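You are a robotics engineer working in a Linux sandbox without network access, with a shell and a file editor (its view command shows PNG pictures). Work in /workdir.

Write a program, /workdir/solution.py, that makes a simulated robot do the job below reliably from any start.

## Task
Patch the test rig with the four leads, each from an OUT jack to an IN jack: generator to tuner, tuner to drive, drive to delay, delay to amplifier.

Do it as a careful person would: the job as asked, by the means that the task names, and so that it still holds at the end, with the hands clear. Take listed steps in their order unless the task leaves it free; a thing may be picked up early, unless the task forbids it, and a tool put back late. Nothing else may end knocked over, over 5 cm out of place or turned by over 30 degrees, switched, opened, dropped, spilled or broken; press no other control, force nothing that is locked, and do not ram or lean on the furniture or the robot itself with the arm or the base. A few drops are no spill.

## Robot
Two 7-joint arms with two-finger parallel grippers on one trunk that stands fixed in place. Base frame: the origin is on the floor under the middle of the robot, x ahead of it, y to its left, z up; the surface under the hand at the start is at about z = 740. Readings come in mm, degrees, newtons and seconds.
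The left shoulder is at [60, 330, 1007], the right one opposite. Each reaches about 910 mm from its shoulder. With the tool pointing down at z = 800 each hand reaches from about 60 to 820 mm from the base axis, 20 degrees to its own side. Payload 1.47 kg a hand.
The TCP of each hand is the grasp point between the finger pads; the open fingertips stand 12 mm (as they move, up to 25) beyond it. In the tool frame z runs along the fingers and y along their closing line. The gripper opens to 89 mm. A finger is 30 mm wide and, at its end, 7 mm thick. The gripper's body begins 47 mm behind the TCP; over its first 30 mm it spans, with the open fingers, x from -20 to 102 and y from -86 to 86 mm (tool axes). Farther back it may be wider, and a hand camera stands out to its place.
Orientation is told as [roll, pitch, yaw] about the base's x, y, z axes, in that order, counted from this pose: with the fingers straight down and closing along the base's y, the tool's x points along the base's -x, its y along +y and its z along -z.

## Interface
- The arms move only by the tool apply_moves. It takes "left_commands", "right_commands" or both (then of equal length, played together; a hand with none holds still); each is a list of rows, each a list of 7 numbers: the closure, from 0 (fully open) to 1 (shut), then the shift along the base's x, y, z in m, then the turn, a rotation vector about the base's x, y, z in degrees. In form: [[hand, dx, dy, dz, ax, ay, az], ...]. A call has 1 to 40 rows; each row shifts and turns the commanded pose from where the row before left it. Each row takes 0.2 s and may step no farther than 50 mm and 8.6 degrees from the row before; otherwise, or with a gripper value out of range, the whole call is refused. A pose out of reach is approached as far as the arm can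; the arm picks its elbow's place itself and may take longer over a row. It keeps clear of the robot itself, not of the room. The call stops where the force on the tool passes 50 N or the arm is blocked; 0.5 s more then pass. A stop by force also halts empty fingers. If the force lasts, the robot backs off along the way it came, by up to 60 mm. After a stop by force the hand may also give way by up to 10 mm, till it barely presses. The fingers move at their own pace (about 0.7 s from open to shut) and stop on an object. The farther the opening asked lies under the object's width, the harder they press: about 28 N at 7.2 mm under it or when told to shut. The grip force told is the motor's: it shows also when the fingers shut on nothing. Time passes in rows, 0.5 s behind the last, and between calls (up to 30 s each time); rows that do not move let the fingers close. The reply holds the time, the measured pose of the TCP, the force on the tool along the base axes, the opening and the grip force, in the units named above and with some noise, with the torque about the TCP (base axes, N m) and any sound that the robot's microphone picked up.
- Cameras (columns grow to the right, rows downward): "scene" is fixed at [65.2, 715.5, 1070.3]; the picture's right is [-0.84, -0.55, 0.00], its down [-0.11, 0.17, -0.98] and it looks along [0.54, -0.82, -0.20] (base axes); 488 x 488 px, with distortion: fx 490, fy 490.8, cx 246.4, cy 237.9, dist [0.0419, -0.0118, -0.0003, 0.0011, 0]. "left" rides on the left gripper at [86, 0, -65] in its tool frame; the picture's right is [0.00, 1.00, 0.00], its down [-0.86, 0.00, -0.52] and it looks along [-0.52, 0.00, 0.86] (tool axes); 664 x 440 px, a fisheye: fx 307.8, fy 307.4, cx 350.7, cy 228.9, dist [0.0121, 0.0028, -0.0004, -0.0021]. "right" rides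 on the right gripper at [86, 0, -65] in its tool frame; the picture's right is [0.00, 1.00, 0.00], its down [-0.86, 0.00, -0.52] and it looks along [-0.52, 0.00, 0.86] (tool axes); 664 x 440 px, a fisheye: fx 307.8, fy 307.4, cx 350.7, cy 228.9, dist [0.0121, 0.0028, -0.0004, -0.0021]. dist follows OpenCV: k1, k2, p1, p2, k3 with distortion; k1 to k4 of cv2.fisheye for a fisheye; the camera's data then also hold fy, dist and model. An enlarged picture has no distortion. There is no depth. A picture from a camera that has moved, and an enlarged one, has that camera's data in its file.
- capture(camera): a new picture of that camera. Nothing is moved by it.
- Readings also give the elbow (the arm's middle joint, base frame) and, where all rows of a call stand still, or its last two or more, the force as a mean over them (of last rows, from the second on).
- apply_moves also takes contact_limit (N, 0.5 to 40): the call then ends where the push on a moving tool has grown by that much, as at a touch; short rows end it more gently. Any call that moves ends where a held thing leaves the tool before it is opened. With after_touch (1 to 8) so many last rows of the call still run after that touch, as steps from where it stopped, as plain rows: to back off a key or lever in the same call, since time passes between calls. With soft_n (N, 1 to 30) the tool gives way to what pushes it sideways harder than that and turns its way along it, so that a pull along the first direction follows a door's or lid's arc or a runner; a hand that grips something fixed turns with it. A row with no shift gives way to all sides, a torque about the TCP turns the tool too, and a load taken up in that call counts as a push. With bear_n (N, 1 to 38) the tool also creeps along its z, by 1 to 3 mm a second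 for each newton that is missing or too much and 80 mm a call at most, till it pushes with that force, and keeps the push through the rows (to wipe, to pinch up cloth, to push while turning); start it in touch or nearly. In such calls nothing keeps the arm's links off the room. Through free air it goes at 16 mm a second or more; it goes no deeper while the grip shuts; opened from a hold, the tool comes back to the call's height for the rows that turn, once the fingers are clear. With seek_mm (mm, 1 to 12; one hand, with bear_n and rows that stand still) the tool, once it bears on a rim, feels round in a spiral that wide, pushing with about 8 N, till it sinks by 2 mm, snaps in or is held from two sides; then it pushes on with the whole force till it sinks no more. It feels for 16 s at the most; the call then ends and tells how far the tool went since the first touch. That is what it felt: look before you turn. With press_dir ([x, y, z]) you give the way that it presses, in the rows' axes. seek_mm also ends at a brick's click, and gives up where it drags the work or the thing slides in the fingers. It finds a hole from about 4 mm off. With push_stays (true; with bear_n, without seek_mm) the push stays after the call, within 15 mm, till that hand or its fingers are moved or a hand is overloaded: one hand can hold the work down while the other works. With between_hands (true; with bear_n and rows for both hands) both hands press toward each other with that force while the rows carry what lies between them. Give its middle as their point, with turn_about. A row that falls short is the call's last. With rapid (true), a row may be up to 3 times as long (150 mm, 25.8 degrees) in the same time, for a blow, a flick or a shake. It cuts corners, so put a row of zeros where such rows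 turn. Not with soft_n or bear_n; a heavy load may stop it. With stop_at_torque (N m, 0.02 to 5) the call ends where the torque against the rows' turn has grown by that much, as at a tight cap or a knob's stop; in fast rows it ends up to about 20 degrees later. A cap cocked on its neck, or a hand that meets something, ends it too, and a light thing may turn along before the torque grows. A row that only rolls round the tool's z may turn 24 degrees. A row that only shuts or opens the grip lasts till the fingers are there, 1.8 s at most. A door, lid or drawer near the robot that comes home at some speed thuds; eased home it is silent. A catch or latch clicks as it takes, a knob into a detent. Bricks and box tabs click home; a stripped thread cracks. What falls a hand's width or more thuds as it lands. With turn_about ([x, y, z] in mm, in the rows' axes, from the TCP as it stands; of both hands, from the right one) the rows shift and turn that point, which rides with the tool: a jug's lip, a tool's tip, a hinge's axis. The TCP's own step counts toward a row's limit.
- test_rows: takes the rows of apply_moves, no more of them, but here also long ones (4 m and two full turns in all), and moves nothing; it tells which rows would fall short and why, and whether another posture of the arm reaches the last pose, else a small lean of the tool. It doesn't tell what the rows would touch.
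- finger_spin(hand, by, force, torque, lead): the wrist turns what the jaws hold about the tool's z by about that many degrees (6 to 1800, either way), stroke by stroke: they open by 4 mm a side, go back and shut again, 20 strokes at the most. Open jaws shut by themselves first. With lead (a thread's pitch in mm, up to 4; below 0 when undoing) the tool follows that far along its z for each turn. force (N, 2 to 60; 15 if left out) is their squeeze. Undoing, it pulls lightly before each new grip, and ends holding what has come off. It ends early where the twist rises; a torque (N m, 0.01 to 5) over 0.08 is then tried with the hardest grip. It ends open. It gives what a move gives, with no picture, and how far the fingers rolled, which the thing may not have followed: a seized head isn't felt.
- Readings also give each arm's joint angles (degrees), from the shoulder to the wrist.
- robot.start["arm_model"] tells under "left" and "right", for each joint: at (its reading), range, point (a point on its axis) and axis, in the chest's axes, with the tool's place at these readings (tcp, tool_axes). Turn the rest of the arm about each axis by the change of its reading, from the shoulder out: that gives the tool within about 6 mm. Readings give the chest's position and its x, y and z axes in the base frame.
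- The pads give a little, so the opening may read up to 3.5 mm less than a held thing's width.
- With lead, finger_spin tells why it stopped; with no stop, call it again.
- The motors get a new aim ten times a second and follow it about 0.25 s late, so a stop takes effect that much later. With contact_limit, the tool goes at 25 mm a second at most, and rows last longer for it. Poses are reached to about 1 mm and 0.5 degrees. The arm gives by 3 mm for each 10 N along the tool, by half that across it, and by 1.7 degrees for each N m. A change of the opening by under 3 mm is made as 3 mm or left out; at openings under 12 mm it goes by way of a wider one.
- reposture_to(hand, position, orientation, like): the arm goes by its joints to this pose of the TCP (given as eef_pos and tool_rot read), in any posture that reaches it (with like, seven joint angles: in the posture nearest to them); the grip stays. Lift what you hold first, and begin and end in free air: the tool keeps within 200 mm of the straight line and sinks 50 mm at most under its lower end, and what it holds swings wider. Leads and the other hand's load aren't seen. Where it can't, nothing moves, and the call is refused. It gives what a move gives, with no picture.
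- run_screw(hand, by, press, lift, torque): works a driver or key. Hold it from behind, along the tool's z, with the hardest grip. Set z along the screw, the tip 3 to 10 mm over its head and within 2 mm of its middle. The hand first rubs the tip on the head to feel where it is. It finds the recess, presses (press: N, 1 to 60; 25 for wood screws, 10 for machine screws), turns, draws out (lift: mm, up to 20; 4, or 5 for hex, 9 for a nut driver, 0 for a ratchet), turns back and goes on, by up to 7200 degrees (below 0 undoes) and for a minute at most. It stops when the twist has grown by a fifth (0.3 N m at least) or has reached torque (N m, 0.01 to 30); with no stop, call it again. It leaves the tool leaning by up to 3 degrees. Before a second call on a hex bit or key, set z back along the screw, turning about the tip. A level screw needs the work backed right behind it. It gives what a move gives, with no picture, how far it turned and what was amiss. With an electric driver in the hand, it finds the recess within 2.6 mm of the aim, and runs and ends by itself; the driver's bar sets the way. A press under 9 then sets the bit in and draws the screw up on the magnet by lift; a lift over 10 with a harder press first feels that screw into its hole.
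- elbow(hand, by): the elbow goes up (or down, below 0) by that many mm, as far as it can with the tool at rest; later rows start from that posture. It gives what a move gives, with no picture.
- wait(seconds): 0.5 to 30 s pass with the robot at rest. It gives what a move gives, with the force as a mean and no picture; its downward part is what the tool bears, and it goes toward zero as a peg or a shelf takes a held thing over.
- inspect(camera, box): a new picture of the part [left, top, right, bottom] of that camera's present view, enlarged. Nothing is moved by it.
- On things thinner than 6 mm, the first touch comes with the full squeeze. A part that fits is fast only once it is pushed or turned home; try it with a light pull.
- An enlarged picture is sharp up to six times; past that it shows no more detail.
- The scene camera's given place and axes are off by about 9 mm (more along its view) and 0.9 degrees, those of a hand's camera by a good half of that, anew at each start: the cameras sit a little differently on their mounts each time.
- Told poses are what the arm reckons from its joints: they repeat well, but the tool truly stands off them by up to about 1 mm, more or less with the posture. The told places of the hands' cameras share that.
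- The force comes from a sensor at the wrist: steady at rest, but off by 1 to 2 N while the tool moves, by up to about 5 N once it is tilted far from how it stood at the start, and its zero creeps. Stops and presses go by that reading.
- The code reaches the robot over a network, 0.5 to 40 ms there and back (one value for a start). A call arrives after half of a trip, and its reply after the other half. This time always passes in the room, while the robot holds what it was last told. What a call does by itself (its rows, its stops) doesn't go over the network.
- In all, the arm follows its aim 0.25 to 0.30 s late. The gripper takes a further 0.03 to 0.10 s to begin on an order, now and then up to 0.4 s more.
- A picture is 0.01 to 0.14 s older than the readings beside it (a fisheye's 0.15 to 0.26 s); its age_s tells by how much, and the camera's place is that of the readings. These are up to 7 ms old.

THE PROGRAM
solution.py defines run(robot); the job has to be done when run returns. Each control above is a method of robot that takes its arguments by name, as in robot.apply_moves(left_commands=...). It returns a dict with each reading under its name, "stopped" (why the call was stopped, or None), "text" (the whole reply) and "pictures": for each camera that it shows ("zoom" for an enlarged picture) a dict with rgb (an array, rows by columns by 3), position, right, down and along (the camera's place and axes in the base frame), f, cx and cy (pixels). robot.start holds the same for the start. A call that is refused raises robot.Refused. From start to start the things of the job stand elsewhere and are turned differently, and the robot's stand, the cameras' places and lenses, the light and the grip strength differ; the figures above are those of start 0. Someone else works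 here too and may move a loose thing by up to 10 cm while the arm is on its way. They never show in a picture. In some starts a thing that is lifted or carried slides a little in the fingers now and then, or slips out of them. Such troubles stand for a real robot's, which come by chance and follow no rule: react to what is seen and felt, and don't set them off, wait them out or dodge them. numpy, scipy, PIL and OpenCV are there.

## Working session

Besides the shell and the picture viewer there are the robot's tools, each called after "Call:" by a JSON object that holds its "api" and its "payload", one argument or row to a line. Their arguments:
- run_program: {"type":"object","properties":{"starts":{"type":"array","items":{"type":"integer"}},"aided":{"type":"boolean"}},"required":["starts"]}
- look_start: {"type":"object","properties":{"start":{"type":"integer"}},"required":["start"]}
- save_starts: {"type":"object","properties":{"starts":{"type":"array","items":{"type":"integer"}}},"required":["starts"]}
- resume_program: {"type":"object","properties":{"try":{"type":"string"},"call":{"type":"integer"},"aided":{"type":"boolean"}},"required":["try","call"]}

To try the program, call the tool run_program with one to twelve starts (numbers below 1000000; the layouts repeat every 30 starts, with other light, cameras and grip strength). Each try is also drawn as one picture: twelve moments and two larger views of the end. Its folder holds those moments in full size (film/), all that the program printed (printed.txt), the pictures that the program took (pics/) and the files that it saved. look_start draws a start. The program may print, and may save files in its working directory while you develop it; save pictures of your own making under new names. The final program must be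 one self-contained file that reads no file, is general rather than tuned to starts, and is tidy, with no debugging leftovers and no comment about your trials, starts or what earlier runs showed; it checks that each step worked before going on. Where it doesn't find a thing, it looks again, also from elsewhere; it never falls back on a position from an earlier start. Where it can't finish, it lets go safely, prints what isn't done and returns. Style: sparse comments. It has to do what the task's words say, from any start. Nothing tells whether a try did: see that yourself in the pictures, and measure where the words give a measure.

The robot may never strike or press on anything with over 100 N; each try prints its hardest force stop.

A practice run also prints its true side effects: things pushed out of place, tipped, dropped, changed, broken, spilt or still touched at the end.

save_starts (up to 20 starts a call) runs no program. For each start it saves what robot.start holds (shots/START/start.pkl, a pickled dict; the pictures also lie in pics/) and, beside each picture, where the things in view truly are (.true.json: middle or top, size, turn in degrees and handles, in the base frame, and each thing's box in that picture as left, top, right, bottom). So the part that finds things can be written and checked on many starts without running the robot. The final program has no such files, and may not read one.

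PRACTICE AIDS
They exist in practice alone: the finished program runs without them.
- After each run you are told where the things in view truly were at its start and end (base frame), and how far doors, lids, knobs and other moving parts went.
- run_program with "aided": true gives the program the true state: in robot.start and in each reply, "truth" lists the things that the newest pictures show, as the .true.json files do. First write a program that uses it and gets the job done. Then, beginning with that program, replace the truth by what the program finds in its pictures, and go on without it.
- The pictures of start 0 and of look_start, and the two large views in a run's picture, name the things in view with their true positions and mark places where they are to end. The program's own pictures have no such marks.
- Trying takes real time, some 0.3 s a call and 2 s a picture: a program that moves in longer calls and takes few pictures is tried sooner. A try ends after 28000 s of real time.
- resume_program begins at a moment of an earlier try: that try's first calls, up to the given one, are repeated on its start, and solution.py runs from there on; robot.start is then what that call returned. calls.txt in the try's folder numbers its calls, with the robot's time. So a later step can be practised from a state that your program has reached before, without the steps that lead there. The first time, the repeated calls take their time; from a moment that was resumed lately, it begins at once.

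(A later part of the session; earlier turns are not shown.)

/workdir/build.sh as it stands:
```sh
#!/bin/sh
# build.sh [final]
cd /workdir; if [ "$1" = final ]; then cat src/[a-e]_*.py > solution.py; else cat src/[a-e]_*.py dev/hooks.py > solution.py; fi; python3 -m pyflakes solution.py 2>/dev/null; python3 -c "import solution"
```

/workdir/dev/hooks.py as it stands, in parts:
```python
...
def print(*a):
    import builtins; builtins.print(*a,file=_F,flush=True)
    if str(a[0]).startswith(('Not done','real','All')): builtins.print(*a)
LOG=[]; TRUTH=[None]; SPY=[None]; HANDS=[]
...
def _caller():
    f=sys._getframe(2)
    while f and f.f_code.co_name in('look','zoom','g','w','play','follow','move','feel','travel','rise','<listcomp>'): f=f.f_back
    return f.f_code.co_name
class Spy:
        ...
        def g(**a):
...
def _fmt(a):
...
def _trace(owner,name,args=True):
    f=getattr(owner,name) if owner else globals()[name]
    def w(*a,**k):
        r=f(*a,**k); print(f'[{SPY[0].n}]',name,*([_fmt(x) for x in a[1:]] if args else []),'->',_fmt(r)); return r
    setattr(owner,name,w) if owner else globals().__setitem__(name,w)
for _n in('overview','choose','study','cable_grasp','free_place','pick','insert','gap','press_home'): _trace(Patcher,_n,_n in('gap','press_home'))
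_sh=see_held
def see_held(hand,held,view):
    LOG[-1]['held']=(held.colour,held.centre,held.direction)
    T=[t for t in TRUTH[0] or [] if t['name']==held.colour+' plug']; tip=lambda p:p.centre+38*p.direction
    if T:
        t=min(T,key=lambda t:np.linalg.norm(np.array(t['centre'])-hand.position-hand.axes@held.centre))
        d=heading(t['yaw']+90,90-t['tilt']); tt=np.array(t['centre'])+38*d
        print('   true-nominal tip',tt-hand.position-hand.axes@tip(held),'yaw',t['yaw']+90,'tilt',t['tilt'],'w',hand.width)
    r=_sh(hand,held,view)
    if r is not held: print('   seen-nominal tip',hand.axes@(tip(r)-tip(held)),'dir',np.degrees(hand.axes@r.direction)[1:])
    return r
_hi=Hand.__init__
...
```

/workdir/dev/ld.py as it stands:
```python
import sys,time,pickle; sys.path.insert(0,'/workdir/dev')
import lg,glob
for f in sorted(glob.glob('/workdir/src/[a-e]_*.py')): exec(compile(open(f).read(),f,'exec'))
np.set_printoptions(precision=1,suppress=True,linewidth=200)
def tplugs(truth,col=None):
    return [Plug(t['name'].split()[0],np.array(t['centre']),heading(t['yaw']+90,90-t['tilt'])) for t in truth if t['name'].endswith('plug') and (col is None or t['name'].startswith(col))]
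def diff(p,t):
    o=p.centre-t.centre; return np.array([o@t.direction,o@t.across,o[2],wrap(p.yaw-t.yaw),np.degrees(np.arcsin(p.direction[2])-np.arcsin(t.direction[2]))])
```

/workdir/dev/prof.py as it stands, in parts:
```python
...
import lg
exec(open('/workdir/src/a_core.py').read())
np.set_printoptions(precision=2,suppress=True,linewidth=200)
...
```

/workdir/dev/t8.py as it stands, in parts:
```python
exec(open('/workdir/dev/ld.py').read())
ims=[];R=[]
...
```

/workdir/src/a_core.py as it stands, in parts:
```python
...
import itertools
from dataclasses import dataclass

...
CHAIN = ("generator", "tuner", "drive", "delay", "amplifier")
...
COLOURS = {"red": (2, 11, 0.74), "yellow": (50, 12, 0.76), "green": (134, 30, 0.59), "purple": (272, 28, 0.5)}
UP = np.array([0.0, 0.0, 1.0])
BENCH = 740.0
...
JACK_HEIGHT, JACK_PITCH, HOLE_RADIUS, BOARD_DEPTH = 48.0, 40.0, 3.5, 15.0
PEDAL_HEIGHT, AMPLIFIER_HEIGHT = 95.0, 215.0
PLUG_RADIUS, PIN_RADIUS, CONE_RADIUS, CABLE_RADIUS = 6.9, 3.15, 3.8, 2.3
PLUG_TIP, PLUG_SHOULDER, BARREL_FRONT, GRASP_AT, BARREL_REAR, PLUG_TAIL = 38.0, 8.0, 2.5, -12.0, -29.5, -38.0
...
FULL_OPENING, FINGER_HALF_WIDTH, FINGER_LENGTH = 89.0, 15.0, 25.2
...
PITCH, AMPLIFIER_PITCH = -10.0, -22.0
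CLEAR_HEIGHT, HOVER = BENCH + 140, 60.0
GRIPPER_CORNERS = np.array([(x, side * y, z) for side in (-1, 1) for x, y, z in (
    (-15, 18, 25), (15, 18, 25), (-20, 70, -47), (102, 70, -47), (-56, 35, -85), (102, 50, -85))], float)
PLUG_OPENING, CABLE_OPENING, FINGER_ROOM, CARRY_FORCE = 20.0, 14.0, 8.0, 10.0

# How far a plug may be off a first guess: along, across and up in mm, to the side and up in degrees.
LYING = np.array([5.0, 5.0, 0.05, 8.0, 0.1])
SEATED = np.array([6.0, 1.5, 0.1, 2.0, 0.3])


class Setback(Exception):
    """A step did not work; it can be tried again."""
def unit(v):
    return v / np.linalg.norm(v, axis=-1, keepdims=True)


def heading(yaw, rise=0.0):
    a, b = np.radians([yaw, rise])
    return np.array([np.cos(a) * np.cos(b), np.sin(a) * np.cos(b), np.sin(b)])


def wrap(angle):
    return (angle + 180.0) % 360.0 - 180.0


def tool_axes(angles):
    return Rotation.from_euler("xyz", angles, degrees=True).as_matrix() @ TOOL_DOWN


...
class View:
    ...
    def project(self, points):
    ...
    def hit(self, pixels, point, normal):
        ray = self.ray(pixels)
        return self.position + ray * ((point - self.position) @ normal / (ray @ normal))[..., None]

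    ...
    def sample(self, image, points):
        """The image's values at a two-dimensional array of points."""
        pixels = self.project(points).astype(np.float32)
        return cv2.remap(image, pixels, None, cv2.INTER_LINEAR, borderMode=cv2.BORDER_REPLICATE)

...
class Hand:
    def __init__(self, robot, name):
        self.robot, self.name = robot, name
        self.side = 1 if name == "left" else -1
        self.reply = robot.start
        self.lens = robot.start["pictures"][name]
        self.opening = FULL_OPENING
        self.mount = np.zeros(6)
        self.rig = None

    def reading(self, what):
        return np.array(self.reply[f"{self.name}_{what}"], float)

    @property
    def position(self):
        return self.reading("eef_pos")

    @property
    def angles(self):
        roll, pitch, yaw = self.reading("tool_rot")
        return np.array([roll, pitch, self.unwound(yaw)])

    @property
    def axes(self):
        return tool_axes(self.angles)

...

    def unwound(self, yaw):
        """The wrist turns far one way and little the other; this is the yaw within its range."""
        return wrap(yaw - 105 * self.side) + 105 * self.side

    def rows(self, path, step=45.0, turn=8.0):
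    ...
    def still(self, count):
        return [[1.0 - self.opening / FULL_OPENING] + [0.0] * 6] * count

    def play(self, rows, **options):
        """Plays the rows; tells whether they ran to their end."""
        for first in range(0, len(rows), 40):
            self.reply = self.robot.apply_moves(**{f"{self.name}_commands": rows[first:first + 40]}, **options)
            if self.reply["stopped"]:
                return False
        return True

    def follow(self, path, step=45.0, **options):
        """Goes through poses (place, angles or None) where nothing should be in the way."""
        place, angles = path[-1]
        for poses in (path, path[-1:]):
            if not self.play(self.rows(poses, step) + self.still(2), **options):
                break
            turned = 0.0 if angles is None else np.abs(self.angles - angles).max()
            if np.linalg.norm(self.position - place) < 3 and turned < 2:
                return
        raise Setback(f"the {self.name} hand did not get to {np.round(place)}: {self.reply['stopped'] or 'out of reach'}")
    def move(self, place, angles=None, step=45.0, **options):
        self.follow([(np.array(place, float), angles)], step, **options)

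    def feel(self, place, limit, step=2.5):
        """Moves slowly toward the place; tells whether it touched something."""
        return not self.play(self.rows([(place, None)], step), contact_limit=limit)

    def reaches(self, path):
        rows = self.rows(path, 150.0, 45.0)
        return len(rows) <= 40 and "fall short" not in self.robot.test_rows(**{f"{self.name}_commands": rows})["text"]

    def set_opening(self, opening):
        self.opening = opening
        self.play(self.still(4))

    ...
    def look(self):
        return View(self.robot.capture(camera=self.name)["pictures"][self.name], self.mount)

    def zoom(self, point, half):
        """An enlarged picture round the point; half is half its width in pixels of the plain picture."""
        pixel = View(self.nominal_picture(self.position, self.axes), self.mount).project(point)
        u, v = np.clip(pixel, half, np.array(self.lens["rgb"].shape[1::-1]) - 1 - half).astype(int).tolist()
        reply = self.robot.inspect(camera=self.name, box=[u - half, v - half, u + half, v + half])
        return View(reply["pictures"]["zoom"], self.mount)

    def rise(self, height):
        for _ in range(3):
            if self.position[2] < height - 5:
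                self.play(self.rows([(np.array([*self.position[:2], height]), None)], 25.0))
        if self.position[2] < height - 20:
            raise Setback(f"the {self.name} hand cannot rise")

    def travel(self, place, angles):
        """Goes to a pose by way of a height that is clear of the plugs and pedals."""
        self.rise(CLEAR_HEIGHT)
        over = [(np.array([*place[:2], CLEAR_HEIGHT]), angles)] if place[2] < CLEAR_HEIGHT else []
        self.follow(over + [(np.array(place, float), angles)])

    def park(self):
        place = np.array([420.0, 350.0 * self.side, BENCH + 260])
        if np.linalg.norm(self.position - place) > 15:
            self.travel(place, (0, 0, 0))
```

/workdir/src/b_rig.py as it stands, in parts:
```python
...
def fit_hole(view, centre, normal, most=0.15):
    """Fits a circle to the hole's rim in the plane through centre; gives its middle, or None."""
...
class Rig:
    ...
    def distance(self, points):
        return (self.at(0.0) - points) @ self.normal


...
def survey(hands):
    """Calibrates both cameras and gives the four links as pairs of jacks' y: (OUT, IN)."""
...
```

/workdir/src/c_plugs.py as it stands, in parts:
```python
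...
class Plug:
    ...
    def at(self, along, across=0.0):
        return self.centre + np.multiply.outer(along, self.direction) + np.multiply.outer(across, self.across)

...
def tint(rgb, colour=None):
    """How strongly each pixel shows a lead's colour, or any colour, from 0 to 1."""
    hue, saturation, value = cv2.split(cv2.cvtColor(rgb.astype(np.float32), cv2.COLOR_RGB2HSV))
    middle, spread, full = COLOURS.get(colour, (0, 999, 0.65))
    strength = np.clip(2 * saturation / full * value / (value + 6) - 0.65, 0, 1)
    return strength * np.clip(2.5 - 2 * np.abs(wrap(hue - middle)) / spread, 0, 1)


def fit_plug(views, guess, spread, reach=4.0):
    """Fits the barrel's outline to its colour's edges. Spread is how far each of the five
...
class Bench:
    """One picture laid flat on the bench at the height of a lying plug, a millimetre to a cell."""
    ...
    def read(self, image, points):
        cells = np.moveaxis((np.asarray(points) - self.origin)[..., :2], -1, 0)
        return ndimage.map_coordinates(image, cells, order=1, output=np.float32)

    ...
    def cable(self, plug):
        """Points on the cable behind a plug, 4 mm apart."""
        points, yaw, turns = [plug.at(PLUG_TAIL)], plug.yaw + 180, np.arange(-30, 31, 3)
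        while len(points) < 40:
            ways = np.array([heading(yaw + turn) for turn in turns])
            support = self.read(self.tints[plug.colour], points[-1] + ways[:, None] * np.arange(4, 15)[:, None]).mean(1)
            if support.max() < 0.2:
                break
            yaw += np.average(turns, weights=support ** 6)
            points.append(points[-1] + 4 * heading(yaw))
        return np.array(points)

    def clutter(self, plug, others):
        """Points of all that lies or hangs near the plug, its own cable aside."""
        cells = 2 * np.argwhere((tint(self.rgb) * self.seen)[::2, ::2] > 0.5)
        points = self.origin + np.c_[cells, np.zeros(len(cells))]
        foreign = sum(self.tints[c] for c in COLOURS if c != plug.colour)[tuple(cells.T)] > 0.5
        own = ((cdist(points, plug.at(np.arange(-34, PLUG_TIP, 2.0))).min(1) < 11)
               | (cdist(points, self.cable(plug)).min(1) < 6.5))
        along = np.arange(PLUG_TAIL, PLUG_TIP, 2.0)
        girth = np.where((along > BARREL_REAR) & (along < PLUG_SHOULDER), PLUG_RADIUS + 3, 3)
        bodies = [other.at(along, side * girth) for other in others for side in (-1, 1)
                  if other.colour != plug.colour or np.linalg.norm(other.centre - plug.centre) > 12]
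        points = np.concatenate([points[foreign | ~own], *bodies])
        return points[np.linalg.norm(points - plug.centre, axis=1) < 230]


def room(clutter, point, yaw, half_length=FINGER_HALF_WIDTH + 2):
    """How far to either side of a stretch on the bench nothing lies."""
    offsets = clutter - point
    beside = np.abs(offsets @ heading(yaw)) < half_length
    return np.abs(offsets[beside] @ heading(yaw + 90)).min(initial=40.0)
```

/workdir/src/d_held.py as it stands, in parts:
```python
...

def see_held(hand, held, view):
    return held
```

View /workdir/dev/v.png

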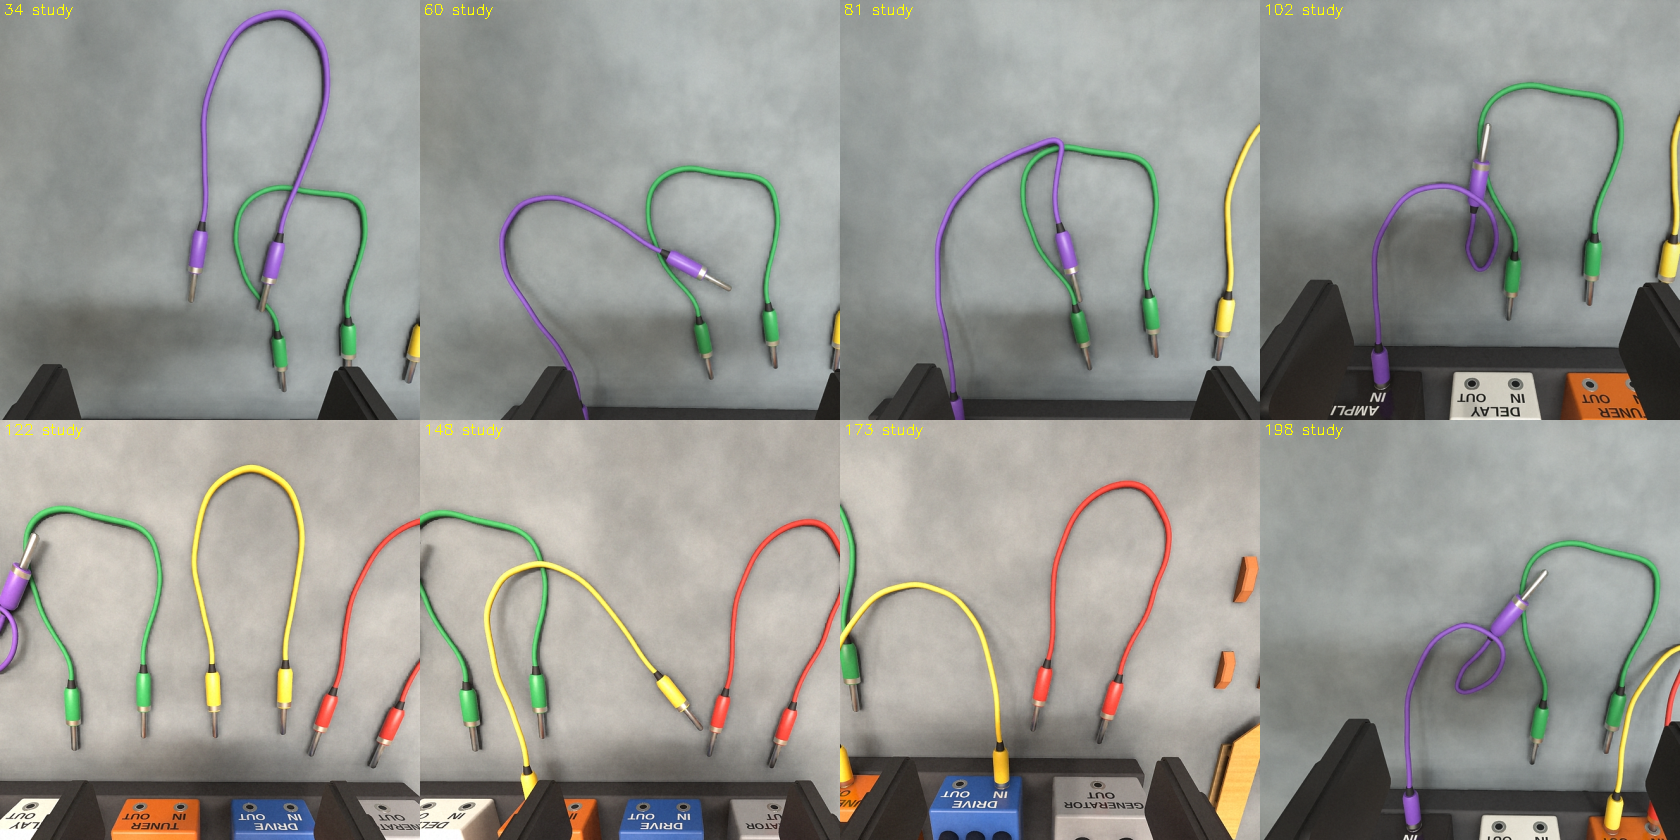

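```bash
cd /workdir && cp -r src /workdir/dev/src_ctx2 && python3 - <<'EOF'
import re
p='src/a_core.py'; s=open(p).read()
s=s.replace('''PLUG_OPENING, CABLE_OPENING, FINGER_ROOM, CARRY_FORCE = 20.0, 14.0, 8.0, 10.0
''','''PLUG_OPENING, CABLE_OPENING, FINGER_ROOM, OVER_CABLES = 20.0, 14.0, 8.0, 4.8
LEAD_SPAN = 230.0

# Forces in N, and how the arm is let give way to a side load, in mm per N and degrees per N m.
CARRY_FORCE, PUSH_FORCE = 8.0, 40.0
GIVE, TURN_GIVE = np.array([0.0, 0.15, 0.3]), 1.7
''')
s=s.replace('''SEATED = np.array([6.0, 1.5, 0.1, 2.0, 0.3])
''','''SEATED = np.array([6.0, 1.5, 0.1, 2.0, 0.3])
HELD = np.array([1.0, 0.6, 0.5, 1.5, 0.7])
SLIPPED = np.array([3.0, 0.7, 2.5, 2.0, 5.0])
''')
s=s.replace('''        self.rig = None

    def reading''','''        self.rig = None
        self.snapped = False

    def reading''')
s=s.replace('''    def unwound(self, yaw):''','''    @property
    def load(self):
        return np.array([self.reading("force"), self.reading("wrist_torque")])

    def unwound(self, yaw):''')
s=s.replace('''            self.reply = self.robot.apply_moves(**{f"{self.name}_commands": rows[first:first + 40]}, **options)
            if self.reply["stopped"]:
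                return False
        return True
''','''            try:
                self.reply = self.robot.apply_moves(**{f"{self.name}_commands": rows[first:first + 40]}, **options)
            except self.robot.Refused as refusal:
                raise Setback(f"a move was refused: {refusal}") from refusal
            self.snapped |= any(line.startswith("heard") and "snap" in line for line in self.reply["text"].splitlines())
            if self.reply["stopped"]:
                return False
        return True

    def nudge(self, shift, turn=(0.0, 0.0, 0.0)):
        """One small step from the commanded pose, and a rest to read the load."""
        closure = self.still(1)[0][0]
        return self.play([[closure, *(shift / 1000).tolist(), *np.clip(turn, -2, 2).tolist()]] + self.still(3))
''')
s=s.replace('''    def rise(self, height):
        for _ in range(3):
            if self.position[2] < height - 5:
                self.play(self.rows([(np.array([*self.position[:2], height]), None)], 25.0))
        if self.position[2] < height - 20:
            raise Setback(f"the {self.name} hand cannot rise")
''','''    def rise(self):
        """Goes straight up to the clear height, and opens wider if a cable has caught on the fingers."""
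        for wider in (12.0, 30.0, FULL_OPENING):
            if self.position[2] < CLEAR_HEIGHT - 5 and self.feel(np.array([*self.position[:2], CLEAR_HEIGHT]), CARRY_FORCE, 5.0):
                self.set_opening(min(self.opening + wider, FULL_OPENING))
        if self.position[2] < CLEAR_HEIGHT - 20:
            raise Setback(f"the {self.name} hand cannot rise")
''')
s=s.replace('self.rise(CLEAR_HEIGHT)','self.rise()')
open(p,'w').write(s)

p='src/c_plugs.py'; s=open(p).read()
s=s.replace('''            if support.max() < 0.2:
                break
''','''            if support.max() < 0.2 or np.linalg.norm(points[-1] - plug.at(GRASP_AT)) < min(4 * len(points), 40):
                break
''')
s=s.replace('''        """Points of all that lies or hangs near the plug, its own cable aside."""''','''        """Points of all that lies or hangs near the plug, its own cable aside. Those of plugs are the higher ones."""''')
s=s.replace('''        bodies = [other.at(along, side * girth) for other in others for side in (-1, 1)
''','''        bodies = [other.at(along, side * girth) + PLUG_RADIUS * UP for other in others for side in (-1, 1)
''')
open(p,'w').write(s)

p='src/d_held.py'; s=open(p).read()
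s=s[:s.index('def see_held')]+'''def see_held(hand, held, view):
    """How the plug really sits in the fingers, in the tool frame."""
    place, axes = hand.position, hand.axes
    guess = Plug(held.colour, place + axes @ held.centre, axes @ held.direction)
    (firm, firm_score), (slid, slid_score) = (match_outline(view, guess, spread) for spread in (HELD, SLIPPED))
    if max(firm_score, slid_score) < 0.36:
        raise Setback(f"the {held.colour} plug does not sit right in the fingers")
    plug = slid if slid_score > firm_score + 0.06 else firm
    return Plug(held.colour, axes.T @ (plug.centre - place), axes.T @ plug.direction)


'''
open(p,'w').write(s)
EOF
cat > src/e_job.py <<'EOF'
@dataclass
class Grasp:
    """Fingers round a point of something that lies on the bench, their tips lift above the bench."""
    point: np.ndarray
    yaw: float
    pitch: float
    opening: float
    lift: float = 0.0

    @property
    def angles(self):
        return 0.0, self.pitch, self.yaw

    @property
    def place(self):
        lean = np.radians(abs(self.pitch))
        height = BENCH + self.lift + FINGER_LENGTH * np.cos(lean) + FINGER_HALF_WIDTH * np.sin(lean)
        down = tool_axes(self.angles)[:, 2]
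        return self.point + down * (height - self.point[2]) / down[2]

    def pose(self, above=0.0):
        return self.place + above * UP, self.angles

    def lack(self, clutter):
        """How much room is missing for the fingers."""
        return max(self.opening / 2 + FINGER_ROOM - room(clutter, self.point, self.yaw), 0.0)


class Patcher:
    def __init__(self, hands, links):
        self.hands, self.links = hands, links
        self.jacks = [jack for link in links for jack in link]
        self.amplifier = links[-1][1]
        self.failures, self.moves = dict.fromkeys(COLOURS, 0), dict.fromkeys(COLOURS, 0)
        self.random = np.random.default_rng(0)

    def use(self, hand):
        for other in self.hands:
            if other is not hand:
                other.park()
        return hand

    def by_nearness(self, y):
        return sorted(self.hands, key=lambda hand: -hand.side * y)

    def pitch_for(self, jack):
        return AMPLIFIER_PITCH if jack is self.amplifier else PITCH

    def clearance(self, rig, place, angles):
        """How far the gripper keeps off the board, the pedals and the amplifier."""
        points = place + GRIPPER_CORNERS @ tool_axes(angles).T
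        height = points[:, 2] - BENCH
        top = np.where(points[:, 1] < self.amplifier.y + 40, AMPLIFIER_HEIGHT, PEDAL_HEIGHT)
        return (rig.distance(points) - np.where(height < 30, BOARD_DEPTH, 0))[height < top].min(initial=99.0)

    def whim(self, colour):
        """A random cost that grows with a lead's troubles, so that the same try is not repeated."""
        return self.random.uniform(0, 15 * (self.failures[colour] + self.moves[colour]) + 1)

    # Looking and choosing

    def stands_in_jack(self, plug, bench):
        point = bench.view.hit(bench.view.project(plug.at(GRASP_AT)), bench.rig.at(0.0), UP)
        return bench.rig.distance(point) < 55 and any(
            jack.colour == plug.colour and abs(point[1] - jack.y) < 12 for jack in self.jacks)

    def overview(self, shift):
        """The loose plugs, each with the clutter round it."""
        sightings = []
        for hand in self.hands:
            self.use(hand).travel([540 + shift[0], (140 + shift[1]) * hand.side, BENCH + 260], (0, 10, 0))
            bench = Bench(hand.look(), hand.rig)
            for colour in COLOURS:
                sightings += [(score - abs(plug.centre[1] - bench.view.position[1]) / 800, plug, bench)
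                              for plug, score in bench.plugs(colour) if not self.stands_in_jack(plug, bench)]
        loose = {}
        for _, plug, bench in sorted(sightings, key=lambda s: -s[0]):
            kin = [other for other in loose if other.colour == plug.colour]
            seated = sum(jack.colour == plug.colour for jack in self.jacks)
            if len(kin) + seated < 2 and all(np.linalg.norm(other.centre - plug.centre) > 13 for other in kin):
                loose[plug] = bench
        return {plug: bench.clutter(plug, loose) for plug, bench in loose.items()}

    def assign(self, loose):
        """Each lead's link: the one it has begun, or else one near where it lies."""
        links = {jack.colour: link for link in self.links for jack in link if jack.colour}
        fresh = [colour for colour in COLOURS if colour not in links and any(p.colour == colour for p in loose)]
        free = [link for link in self.links if not any(jack.colour for jack in link)]
        if fresh and free:
            lead_y = [[np.mean([p.centre[1] for p in loose if p.colour == colour])] for colour in fresh]
            link_y = [[np.mean([jack.y for jack in link])] for link in free]
            for i, k in zip(*linear_sum_assignment(cdist(lead_y, link_y, "sqeuclidean"))):
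                links[fresh[i]] = free[k]
        return links

    def choose(self, loose):
        """The plug and jack to join next, or None: first what is begun, lies free and covers no other plug."""
        blocked = {plug: Grasp(plug.at(GRASP_AT), plug.yaw, PITCH, PLUG_OPENING).lack(clutter) > 0
                   for plug, clutter in loose.items()}
        options = []
        for colour, link in self.assign(loose).items():
            plugs = sorted((p for p in loose if p.colour == colour), key=lambda p: p.centre[1])
            jacks = sorted((jack for jack in link if not jack.colour), key=lambda jack: jack.y)
            low, high = sorted(jack.y for jack in link)
            covered = sum(low - 25 < p.centre[1] < high + 25 for p in loose if p.colour != colour)
            pairs = zip(plugs, jacks) if len(plugs) == len(jacks) else itertools.product(plugs, jacks)
            for plug, jack in pairs:
                cost = 100 * blocked[plug] + 30 * (self.failures[colour] + self.moves[colour])
                if len(jacks) == 2:
                    inward = (jack.y - plug.centre[1]) * (1 if jack is jacks[0] else -1)
                    cost += 110 + 20 * covered + 30 * sum(blocked[p] for p in plugs) + 0.5 * np.clip(inward, 0, 100)
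                options.append((cost, plug, jack))
        return min(options, key=lambda option: option[0])[1:] if options else None

    def study(self, rough):
        """A close look from above; gives the plug, its cable and the clutter."""
        hand = self.use(self.by_nearness(rough.centre[1])[0])
        hand.opening = FULL_OPENING
        hand.travel([np.clip(rough.centre[0] + 10, 380, 600), rough.centre[1], BENCH + 200], (0, 10, 0))
        bench = Bench(hand.zoom(rough.at(-40.0), 160), hand.rig)
        plugs = [plug for colour in COLOURS for plug, _ in bench.plugs(colour)]
        near = [p for p in plugs if p.colour == rough.colour and np.linalg.norm(p.centre - rough.centre) < 25]
        if not near:
            raise Setback(f"the {rough.colour} plug is no longer where it was")
        plug = min(near, key=lambda p: np.linalg.norm(p.centre - rough.centre))
        plug = fit_plug([bench.view], plug, LYING)[0]
        cable = bench.view.hit(bench.view.project(bench.cable(plug)), (BENCH + CABLE_RADIUS) * UP, UP)
        return plug, cable, bench.clutter(plug, plugs)

    # Taking and putting down

    def grip(self, hand, grasp, least_width):
        """Feels down to the bench, or to just over the cables on it, and shuts."""
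        hand.move(*grasp.pose(hand.position[2] - grasp.place[2]), step=10)
        touched = hand.feel(grasp.place - (0 if grasp.lift else 2) * UP, 3)
        if hand.position[2] > grasp.place[2] + 2.5:
            raise Setback("something is under the fingers")
        hand.move([*grasp.place[:2], hand.position[2] + 0.6 if touched else grasp.place[2]], step=2)
        hand.set_opening(0)
        if not least_width < hand.width < 15.5:
            raise Setback(f"the fingers shut to {hand.width:.1f} mm")

    def take_plug(self, hand, plug, grasp, least_fit):
        """Looks again from just above, and takes the plug by its barrel; gives it in the tool frame."""
        along = (grasp.point - plug.centre) @ plug.direction
        hand.opening = grasp.opening
        hand.travel(*grasp.pose(HOVER))
        seen, fits = fit_plug([hand.zoom(plug.at(GRASP_AT), 80)], plug, LYING, reach=6.0)
        if fits.mean() < least_fit:
            raise Setback(f"the {plug.colour} plug is not clearly in sight")
        grasp.point, grasp.yaw = seen.at(along), grasp.yaw + np.clip(wrap(seen.yaw - plug.yaw), -3, 3)
        self.grip(hand, grasp, 11.5)
        point, direction = hand.axes.T @ (grasp.point - hand.position), unit(hand.axes.T @ seen.direction * [1, 0, 1])
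        return Plug(plug.colour, point * [1, 0, 1] - along * direction, direction)

    def take_cable(self, hand, colour, grasp):
        hand.opening = grasp.opening
        hand.travel(*grasp.pose(HOVER))
        view, aside = hand.zoom(grasp.point, 60), np.arange(-7, 7.1, 0.25)
        strip = Plug(colour, grasp.point, heading(grasp.yaw)).at(*np.meshgrid(np.arange(-5.0, 6), aside))
        profile = view.sample(tint(view.rgb, colour), strip).mean(1)
        if profile.max() < 0.4:
            raise Setback(f"the {colour} cable is no longer where it was")
        grasp.point = grasp.point + np.average(aside, weights=profile ** 2) * heading(grasp.yaw + 90)
        self.grip(hand, grasp, 0.8)

    # Making room

    def holds(self, plug, cable, clutter):
        """Places on the barrel or the cable to take hold of, best first."""
        tall, options = clutter[clutter[:, 2] > BENCH + 10], []
        for along in np.arange(-32.0, 9, 4):
            grasp = Grasp(plug.at(along), plug.yaw, 0.0, PLUG_OPENING)
            cost = abs(along - GRASP_AT) + 15 * grasp.lack(tall) + 100 * (room(clutter, grasp.point, plug.yaw) < 5)
            if grasp.lack(clutter):
                grasp.lift = OVER_CABLES
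                cost += 20 + grasp.lack(clutter)
            options.append((cost + self.whim(plug.colour), grasp))
        for k in range(5, min(len(cable) - 3, 26), 2):
            way = cable[k - 3] - cable[k + 3]
            grasp = Grasp(cable[k], np.degrees(np.arctan2(way[1], way[0])), 0.0, CABLE_OPENING)
            options.append((55 + k + 15 * grasp.lack(clutter) + self.whim(plug.colour), grasp))
        return [grasp for _, grasp in sorted(options, key=lambda option: option[0])]

    def free_places(self, plug, jack, clutter, rig):
        """Poses in which the plug would lie clear and within reach of its jack, best first."""
        tied = [rig.at(other.y) - 46 * rig.normal for other in self.jacks if other.colour == plug.colour]
        low, high = min(self.amplifier.y - 100, plug.centre[1]), max(self.jacks[0].y + 40, plug.centre[1])
        yaws, options = {np.clip(plug.yaw, -most, most) for most in (0, 15, 30)}, []
        for back, y, yaw in itertools.product(range(75, 260, 12), plug.centre[1] + np.arange(-156, 157, 12), yaws):
            centre = rig.at(y) - back * rig.normal - (rig.z - BENCH - PLUG_RADIUS) * UP
            goal = Plug(plug.colour, centre, heading(yaw))
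            if low <= y <= high and all(np.linalg.norm(goal.at(PLUG_TAIL) - end) < LEAD_SPAN for end in tied):
                cost = (3 * max(34 - room(clutter, goal.at(GRASP_AT), yaw, 28), 0) + 0.3 * abs(wrap(yaw - plug.yaw))
                        + 0.15 * np.linalg.norm(centre - plug.centre) + 0.1 * back + 0.2 * max(abs(y - jack.y) - 80, 0))
                options.append((cost + self.whim(plug.colour) / 2, goal))
        return [goal for _, goal in sorted(options, key=lambda option: option[0])]

    def ways_to_move(self, plug, cable, clutter, places):
        """Pairs of a hold and where to bring it. A cable is just drawn back, with the plug in its wake."""
        for hold in self.holds(plug, cable, clutter)[:8]:
            along = (hold.point - plug.centre) @ plug.direction
            if hold.opening == PLUG_OPENING:
                goals = [Grasp(p.at(along), plug.yaw + wrap(p.yaw - plug.yaw), 0.0, 0.0, hold.lift) for p in places[:40:10]]
            else:
                length = np.linalg.norm(hold.point - plug.at(GRASP_AT))
                goals = [Grasp(hold.point - min(length, 80) * heading(hold.yaw), hold.yaw, 0.0, 0.0)]
            yield from ((hold, goal) for goal in goals)

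    def make_room(self, plug, cable, clutter, around, jack):
        """Moves a plug that cannot be plugged in as it lies to a better place."""
        places = self.free_places(plug, jack, np.r_[clutter, around], self.hands[0].rig)
        for hand in self.by_nearness(plug.centre[1]):
            self.use(hand)
            for (hold, goal), flip in itertools.product(self.ways_to_move(plug, cable, clutter, places), (0, 180)):
                yaw = hand.unwound(hold.yaw + flip)
                start, end = replace(hold, yaw=yaw), replace(goal, yaw=yaw + goal.yaw - hold.yaw)
                if (all(self.clearance(hand.rig, *g.pose()) > 5 and -60 < hand.side * g.yaw < 260 for g in (start, end))
                        and hand.reaches([start.pose(CLEAR_HEIGHT - BENCH), start.pose(), end.pose()])):
                    return self.carry(hand, plug, clutter, start, end)
        raise Setback(f"there is no hold on the {plug.colour} lead")

    def carry(self, hand, plug, clutter, start, end):
        if start.opening == PLUG_OPENING:
            self.take_plug(hand, plug, start, 0.35)
            drawn = self.drawn_out(hand, plug, clutter)
            path = [(drawn, None), (drawn + 22 * UP, None), end.pose(28)]
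        else:
            self.take_cable(hand, plug.colour, start)
            path = [start.pose(8), end.pose(8)]
        hand.follow(path, 5, contact_limit=CARRY_FORCE)
        let_go(hand)

    def drawn_out(self, hand, plug, clutter):
        """Where the hand has the plug off the bench, and out from under any cable across its pin."""
        crossed = room(clutter, plug.at(22.0), plug.yaw) < 8
        return hand.position - 45 * crossed * plug.direction + 6 * UP

    # Plugging in

    def plug_grasp(self, hand, plug, jack):
        """A grasp from which this hand can bring the plug to the jack, or None."""
        for askew in (0, 8):
            yaw = hand.unwound(plug.yaw + askew * hand.side)
            grasp = Grasp(plug.at(GRASP_AT), yaw, self.pitch_for(jack), PLUG_OPENING + 0.55 * askew)
            home = hand.rig.at(jack.y) - 20 * hand.rig.normal + 20 * UP
            spare = (grasp.place, (0, grasp.pitch, yaw - 3 * hand.side))
            if (abs(yaw) < 150 and self.clearance(hand.rig, *grasp.pose()) > 5
                    and hand.reaches([grasp.pose(CLEAR_HEIGHT - BENCH), spare, (home, (0, grasp.pitch, hand.rig.yaw))])):
                return grasp
        return None

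    def aim(self, hand, held, point):
        """The pose that puts the held plug's tip on the point, square to the rig."""
        x, y, z = held.direction
        angles = (0.0, np.degrees(np.arctan2(-z, -x)), hand.rig.yaw - np.degrees(np.arcsin(y)))
        return point - tool_axes(angles) @ held.at(PLUG_TIP), angles

    def route(self, hand, held, jack, drawn):
        """The way from the bench over the other plugs to just before the jack."""
        normal = hand.rig.normal
        before, square = self.aim(hand, held, hand.rig.at(jack.y) - 15 * normal)
        over = before - 12 * normal + 38 * UP
        lifted = np.array([min(drawn[0] - 8, over[0] - 5), drawn[1], over[2]])
        return [(drawn, None), (lifted, None), (over, square), (before, square)]

    def push(self, hand, held, rest):
        """Pushes the plug in step by step and gives way to side loads; tells how deep its tip got."""
        normal = hand.rig.normal
        hand.snapped = False
        for _ in range(50):
            tip = hand.axes @ held.at(PLUG_TIP)
            depth = -hand.rig.distance(hand.position + tip)
            force, torque = hand.load - rest
            thrust, most = -force @ normal, PUSH_FORCE if depth > ENTERED else 10.0
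            side, twist = force + thrust * normal, torque + np.cross(tip / 1000, thrust * normal)
            if hand.snapped or thrust > most or self.clearance(hand.rig, hand.position, hand.angles) < 1:
                break
            advance = 2.0 if np.linalg.norm(side) < 3 and thrust < most - 8 else 0.7
            if not hand.nudge(advance * normal + GIVE * side, TURN_GIVE * twist):
                return depth
        hand.nudge(-0.12 * max(thrust, 0.0) * normal)
        return depth

    def insert(self, hand, held, jack):
        """Aims by what the camera shows of plug and hole, and pushes; feels for the hole if the tip misses it."""
        normal = hand.rig.normal
        for seek in (3, 5, 8):
            hole = hand.rig.at(jack.y)
            view = hand.zoom(hole - 45 * normal, 85)
            held = see_held(hand, held, view)
            seen = fit_hole(view, hole, normal)
            hole = hole if seen is None else seen
            hand.move(*self.aim(hand, held, hole - 9 * normal), step=5, contact_limit=CARRY_FORCE)
            hand.move(hole - 6 * normal - hand.axes @ held.at(PLUG_TIP), step=5, contact_limit=CARRY_FORCE)
            rest = hand.load
            hand.feel(hand.position + 12 * normal, 4, step=1)
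            hand.play(hand.still(3))
            depth = self.push(hand, held, rest)
            if depth < ENTERED and hand.width > 10:
                hand.play(hand.still(5), bear_n=8, seek_mm=seek, press_dir=normal.tolist(),
                          turn_about=(hand.axes @ held.at(PLUG_TIP)).tolist())
                hand.play(hand.still(3))
                depth = self.push(hand, held, rest)
            if depth >= ENTERED or hand.width < 10:
                jack.colour = held.colour
                return
            hand.move(hand.position - (depth + 10) * normal, step=5)
            hand.move(*self.aim(hand, held, hole - 15 * normal), step=5)
        raise Setback(f"the {held.colour} plug did not find the {jack.name} jack")

    def release(self, hand):
        hand.set_opening(26)
        hand.move(hand.position - 14 * hand.rig.normal + 75 * UP, step=5, contact_limit=CARRY_FORCE)

    def gap(self, hand, jack):
        """How far the plug stands out from home, or None where none is in the jack."""
        normal, hole = hand.rig.normal, hand.rig.at(jack.y)
        for back, aside in ((50, 0), (75, 25), (75, -25)):
            hand.travel(hole - back * normal + aside * np.cross(UP, normal) + 105 * UP, (0, PITCH, hand.rig.yaw))
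            view = hand.zoom(hole - 30 * normal, 75)
            fitted = [fit_plug([view], Plug(jack.colour, hole - (PLUG_SHOULDER + out) * normal, normal), SEATED)
                      for out in (0, 7, 14, 21)]
            plug, fits = max(fitted, key=lambda fit: fit[1].mean())
            if fits.mean() > 0.55:
                return hand.rig.distance(plug.at(PLUG_SHOULDER))
        return None

    def press_home(self, hand, jack, gap):
        """Takes a plug that stands in its jack anew and pushes it."""
        normal = hand.rig.normal
        direction = tool_axes((0, self.pitch_for(jack), 0)).T @ heading(0)
        held = Plug(jack.colour, np.array([0, 0, 17.0]) + 16 * direction, direction)
        place, angles = self.aim(hand, held, hand.rig.at(jack.y) + (PLUG_TIP - PLUG_SHOULDER - gap) * normal)
        hand.opening = 26
        hand.travel(place - 10 * normal + 45 * UP, angles)
        hand.move(place, step=2.5, contact_limit=4)
        rest = hand.load
        hand.set_opening(0)
        if hand.width > 10:
            self.push(hand, held, rest)
        self.release(hand)

    def confirm(self, hand, jack):
        """Looks whether the plug is home, and presses it home if not."""
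        for _ in range(4):
            gap = self.gap(hand, jack)
            if gap is None:
                colour, jack.colour, jack.home = jack.colour, None, False
                raise Setback(f"the {colour} plug is not in the {jack.name} jack")
            if gap < 2.2 and jack.home:
                return
            jack.home = False
            self.press_home(hand, jack, gap)
            jack.home = True
        jack.home = False
        raise Setback(f"the plug does not go home in the {jack.name} jack")

    def connect(self, rough, jack, around):
        """Brings the plug into the jack, or first to a place where it can be taken."""
        plug, cable, clutter = self.study(rough)
        for hand in self.by_nearness((plug.centre[1] + jack.y) / 2):
            grasp = self.plug_grasp(self.use(hand), plug, jack)
            if grasp:
                break
        if grasp is None or grasp.lack(clutter) or self.failures[plug.colour] > 2 * self.moves[plug.colour] + 1:
            self.make_room(plug, cable, clutter, around, jack)
            self.moves[plug.colour] += 1
            return
        held = self.take_plug(hand, plug, grasp, 0.6)
        hand.follow(self.route(hand, held, jack, self.drawn_out(hand, plug, clutter)), 5, contact_limit=CARRY_FORCE)
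        self.insert(hand, held, jack)
        jack.home = hand.snapped
        self.release(hand)
        self.confirm(hand, jack)
        self.failures[plug.colour] = self.moves[plug.colour] = 0

    def check(self, jacks):
        for jack in sorted(jacks, key=lambda jack: jack.y):
            self.confirm(self.use(self.by_nearness(jack.y)[0]), jack)

    def step(self):
        """Does the next thing that is left to do."""
        for shift in ((0, 0), (-110, 60), (30, -90), (-40, 160)):
            loose = self.overview(shift)
            choice = self.choose(loose)
            if choice:
                plug, jack = choice
                try:
                    return self.connect(plug, jack, loose[plug])
                except Setback:
                    self.failures[plug.colour] += 1
                    raise
        raise Setback("no loose plug is in sight")

    def work(self):
        for _ in range(40):
            try:
                self.check(jack for jack in self.jacks if jack.colour and not jack.home)
                if all(jack.home for jack in self.jacks):
                    return self.check(self.jacks)
                self.step()
            except Setback as setback:
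                print("Trying again:", setback)
                for hand in self.hands:
                    let_go(hand)


def let_go(hand):
    """Lays what the hand holds on the bench, opens and rises."""
    if hand.opening == 0:
        if hand.width > 2:
            short = 90 - hand.rig.distance(hand.position)
            if short > 0 and hand.position[2] > BENCH + 60:
                hand.feel(hand.position - short * hand.rig.normal, CARRY_FORCE, step=5)
            hand.feel(np.array([*hand.position[:2], BENCH + FINGER_LENGTH + 2]), 3, step=3)
        hand.set_opening(26)
        hand.feel(hand.position + 25 * UP, CARRY_FORCE, step=5)
        hand.set_opening(40)
    hand.rise()


def run(robot):
    hands = [Hand(robot, "right"), Hand(robot, "left")]
    links = None
    try:
        for hand in hands:
            hand.park()
        links = survey(hands)
        Patcher(hands, links).work()
    except Setback as setback:
        print("Giving up:", setback)
    finally:
        for hand in hands:
            try:
                let_go(hand)
                hand.park()
            except Setback as setback:
                print("Not clear:", setback)
        undone = [f"{source} to {sink}" for k, (source, sink) in enumerate(zip(CHAIN, CHAIN[1:]))
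                  if not links or not all(jack.home for jack in links[k])]
        print("Not done: " + ", ".join(undone) if undone else "All four leads are patched.")
EOF
sed -i 's/^from dataclasses import dataclass/from dataclasses import dataclass, replace/; s/^LEAD_SPAN = 230.0/LEAD_SPAN, ENTERED = 230.0, 9.0/' src/a_core.py
python3 - <<'EOF'
p='/workdir/dev/hooks.py'; s=open(p).read()
s=s.replace("for _n in('overview','choose','study','cable_grasp','free_place','pick','insert','gap','press_home'): _trace(Patcher,_n,_n in('gap','press_home'))",
"""for _n in('overview','choose','study','gap','press_home'): _trace(Patcher,_n,_n in('gap','press_home'))
_carry=Patcher.carry
def _c(s,hand,plug,clutter,a,b):
    print(f'[{SPY[0].n}] carry',hand.name[0],_fmt(plug),'along %.0f'%((a.point-plug.centre)@plug.direction),_fmt(a),'lift',a.lift,'to',_fmt(b)); return _carry(s,hand,plug,clutter,a,b)
Patcher.carry=_c
PROF=[]
_nudge=Hand.nudge
def _n2(s,*a):
    f=sys._getframe(1).f_locals
    PROF.append('%.0f:%.0f/%.0f'%(f['depth'],f['thrust'],np.linalg.norm(f['side']))); return _nudge(s,*a)
Hand.nudge=_n2
_push=Patcher.push
def _p(s,hand,*a):
    PROF.clear(); r=_push(s,hand,*a); print(f'[{SPY[0].n}] push',hand.name[0],'depth %.1f'%r,'snap' if hand.snapped else 'NOSNAP',hand.angles,'|',' '.join(PROF)); return r
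Patcher.push=_p
_mo=match_outline
SC=[]
def match_outline(*a):
    r=_mo(*a); SC.append(round(float(r[1]),2)); return r
""")
s=s.replace("heading(t['yaw']+90,90-t['tilt'])","heading(t['yaw']+90,t['tilt']-90)")
s=s.replace("""        print('   true-nominal tip',tt-hand.position-hand.axes@tip(held),'yaw',t['yaw']+90,'tilt',t['tilt'],'w',hand.width)
    r=_sh(hand,held,view)
    if r is not held: print('   seen-nominal tip',hand.axes@(tip(r)-tip(held)),'dir',np.degrees(hand.axes@r.direction)[1:])
""","""        print('   true-nominal tip',tt-hand.position-hand.axes@tip(held),'yaw',t['yaw']+90,'tilt',t['tilt'],'w',hand.width)
    SC.clear(); r=_sh(hand,held,view)
    print('   seen-nominal tip',hand.axes@(tip(r)-tip(held)),'dir',np.degrees(hand.axes@r.direction)[1:],SC)
""")
s=s.replace("'travel','rise',","'travel','rise','nudge','_n2',")
s=s.replace("('Not done','real','All')","('Not done','real','All','Giving','Not clear')")
open(p,'w').write(s)
p='/workdir/dev/ld.py'; s=open(p).read()
s=s.replace("90-t['tilt']","t['tilt']-90"); open(p,'w').write(s)
EOF
cat > dev/tr.sh <<'EOF'
#!/bin/sh
# condensed trace: tr.sh RUN [width]
grep -v "grip [lr] .*force on tool changed\|study ->\|push [lr] \[.*heard: snap'\]" runs/$1/trace.txt | sed "s/stopped in row//; s/ (\(left\|right\) hand)//; s/it sank and bears again.*/sank/; s/\(left\|right\) tool went since first touch/went/; s/  */ /g; s/ 746.9//g; s/force on tool changed by as much as was asked.*/TOUCH/" | cut -c1-${2:-190}
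EOF
./build.sh; grep -h "grip [lr]" runs/014_start{5,12,15}/trace.txt | cut -c1-70 | head -30
```

```text
  [39] grip r [589.3   0.1 767.5] [ 0.  -9.9 35. ] F [ 0.2 -0.3  0.4] 
  [63] grip l [554.5  99.9 767.3] [  0.1 -10.1  50.8] F [0.2 0.1 0.4] 
  [89] grip l [579.1 183.6 767.4] [  0.2  -9.7 -17.4] F [0.3 0.2 0.1] 
  [115] grip l [605.9 224.  767.7] [  0.1 -10.2  52.1] F [ 0.3 -0.2  0
  [144] grip l [599.8 -91.7 767.6] [  0.  -10.3 -29.8] F [0.  0.  0.3]
  [171] grip r [ 565.8 -112.5  766.8] [  0.   -9.8 -64.5] F [0.1 0.4 1
  [197] grip r [ 611.3 -231.5  767.6] [ 0.2 -9.8 -2.7] F [0.  0.7 0.9]
  [223] grip r [ 607.  -286.2  769.2] [  0.  -22.  -38.8] F [-0.1 -0.1
  [39] grip r [ 555.9 -203.1  767.5] [  0.1 -10.  -33.8] F [ 0.3 -0.4 
  [65] grip r [ 524.4 -256.5  769.2] [  0.  -22.1 -64.6] F [ 0.1 -0.2 
  [90] grip l [614.3  60.9 767.6] [  0.  -10.   -6.9] F [ 0.7 -0.3  0.
  [116] grip l [623.  118.3 767.8] [  0.  -10.   28.6] F [0.5 0.  1.1]
  [141] grip l [491.8  59.6 767.9] [ 0.1 -9.9 -3. ] F [ 0.1 -0.2  0.6]
  [167] grip l [523.7 132.5 767.5] [ -0.1 -10.   61.7] F [ 0.  -0.1  0
  [195] grip l [626.6 -41.6 767.9] [ 0.2 -9.9 -2.6] F [0.  0.1 1.1] w 
  [222] grip r [625.7 -97.5 767.6] [  0.   -9.6 -43.6] F [-0.1 -0.3  0
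  [39] grip r [607.3 -80.4 767.7] [ 0.1 -9.8 -5.7] F [-0.4  0.1  0.4] 
  [184] grip l [641.1 -12.1 767.5] [  0.2 -10.1   4.1] F [-0.3  0.   0
  [235] grip l [575.9 103.3 767.6] [ -0.1 -10.   56.7] F [-0.5 -0.3  0
  [261] grip r [ 580.7 -167.9  766.9] [ -0.1 -10.  -15.2] F [-0.3 -0.4
  [287] grip r [ 570.2 -219.2  767. ] [  0.  -10.  -63.6] F [-0.1  0. 
  [313] grip r [ 523.4 -322.7  767.4] [ 0.1 -9.6 32.3] F [-0.2 -0.2 -0
  [339] grip r [ 565.4 -360.6  768.7] [ -0.1 -21.7 -45.7] F [-0.6 -0.3
```

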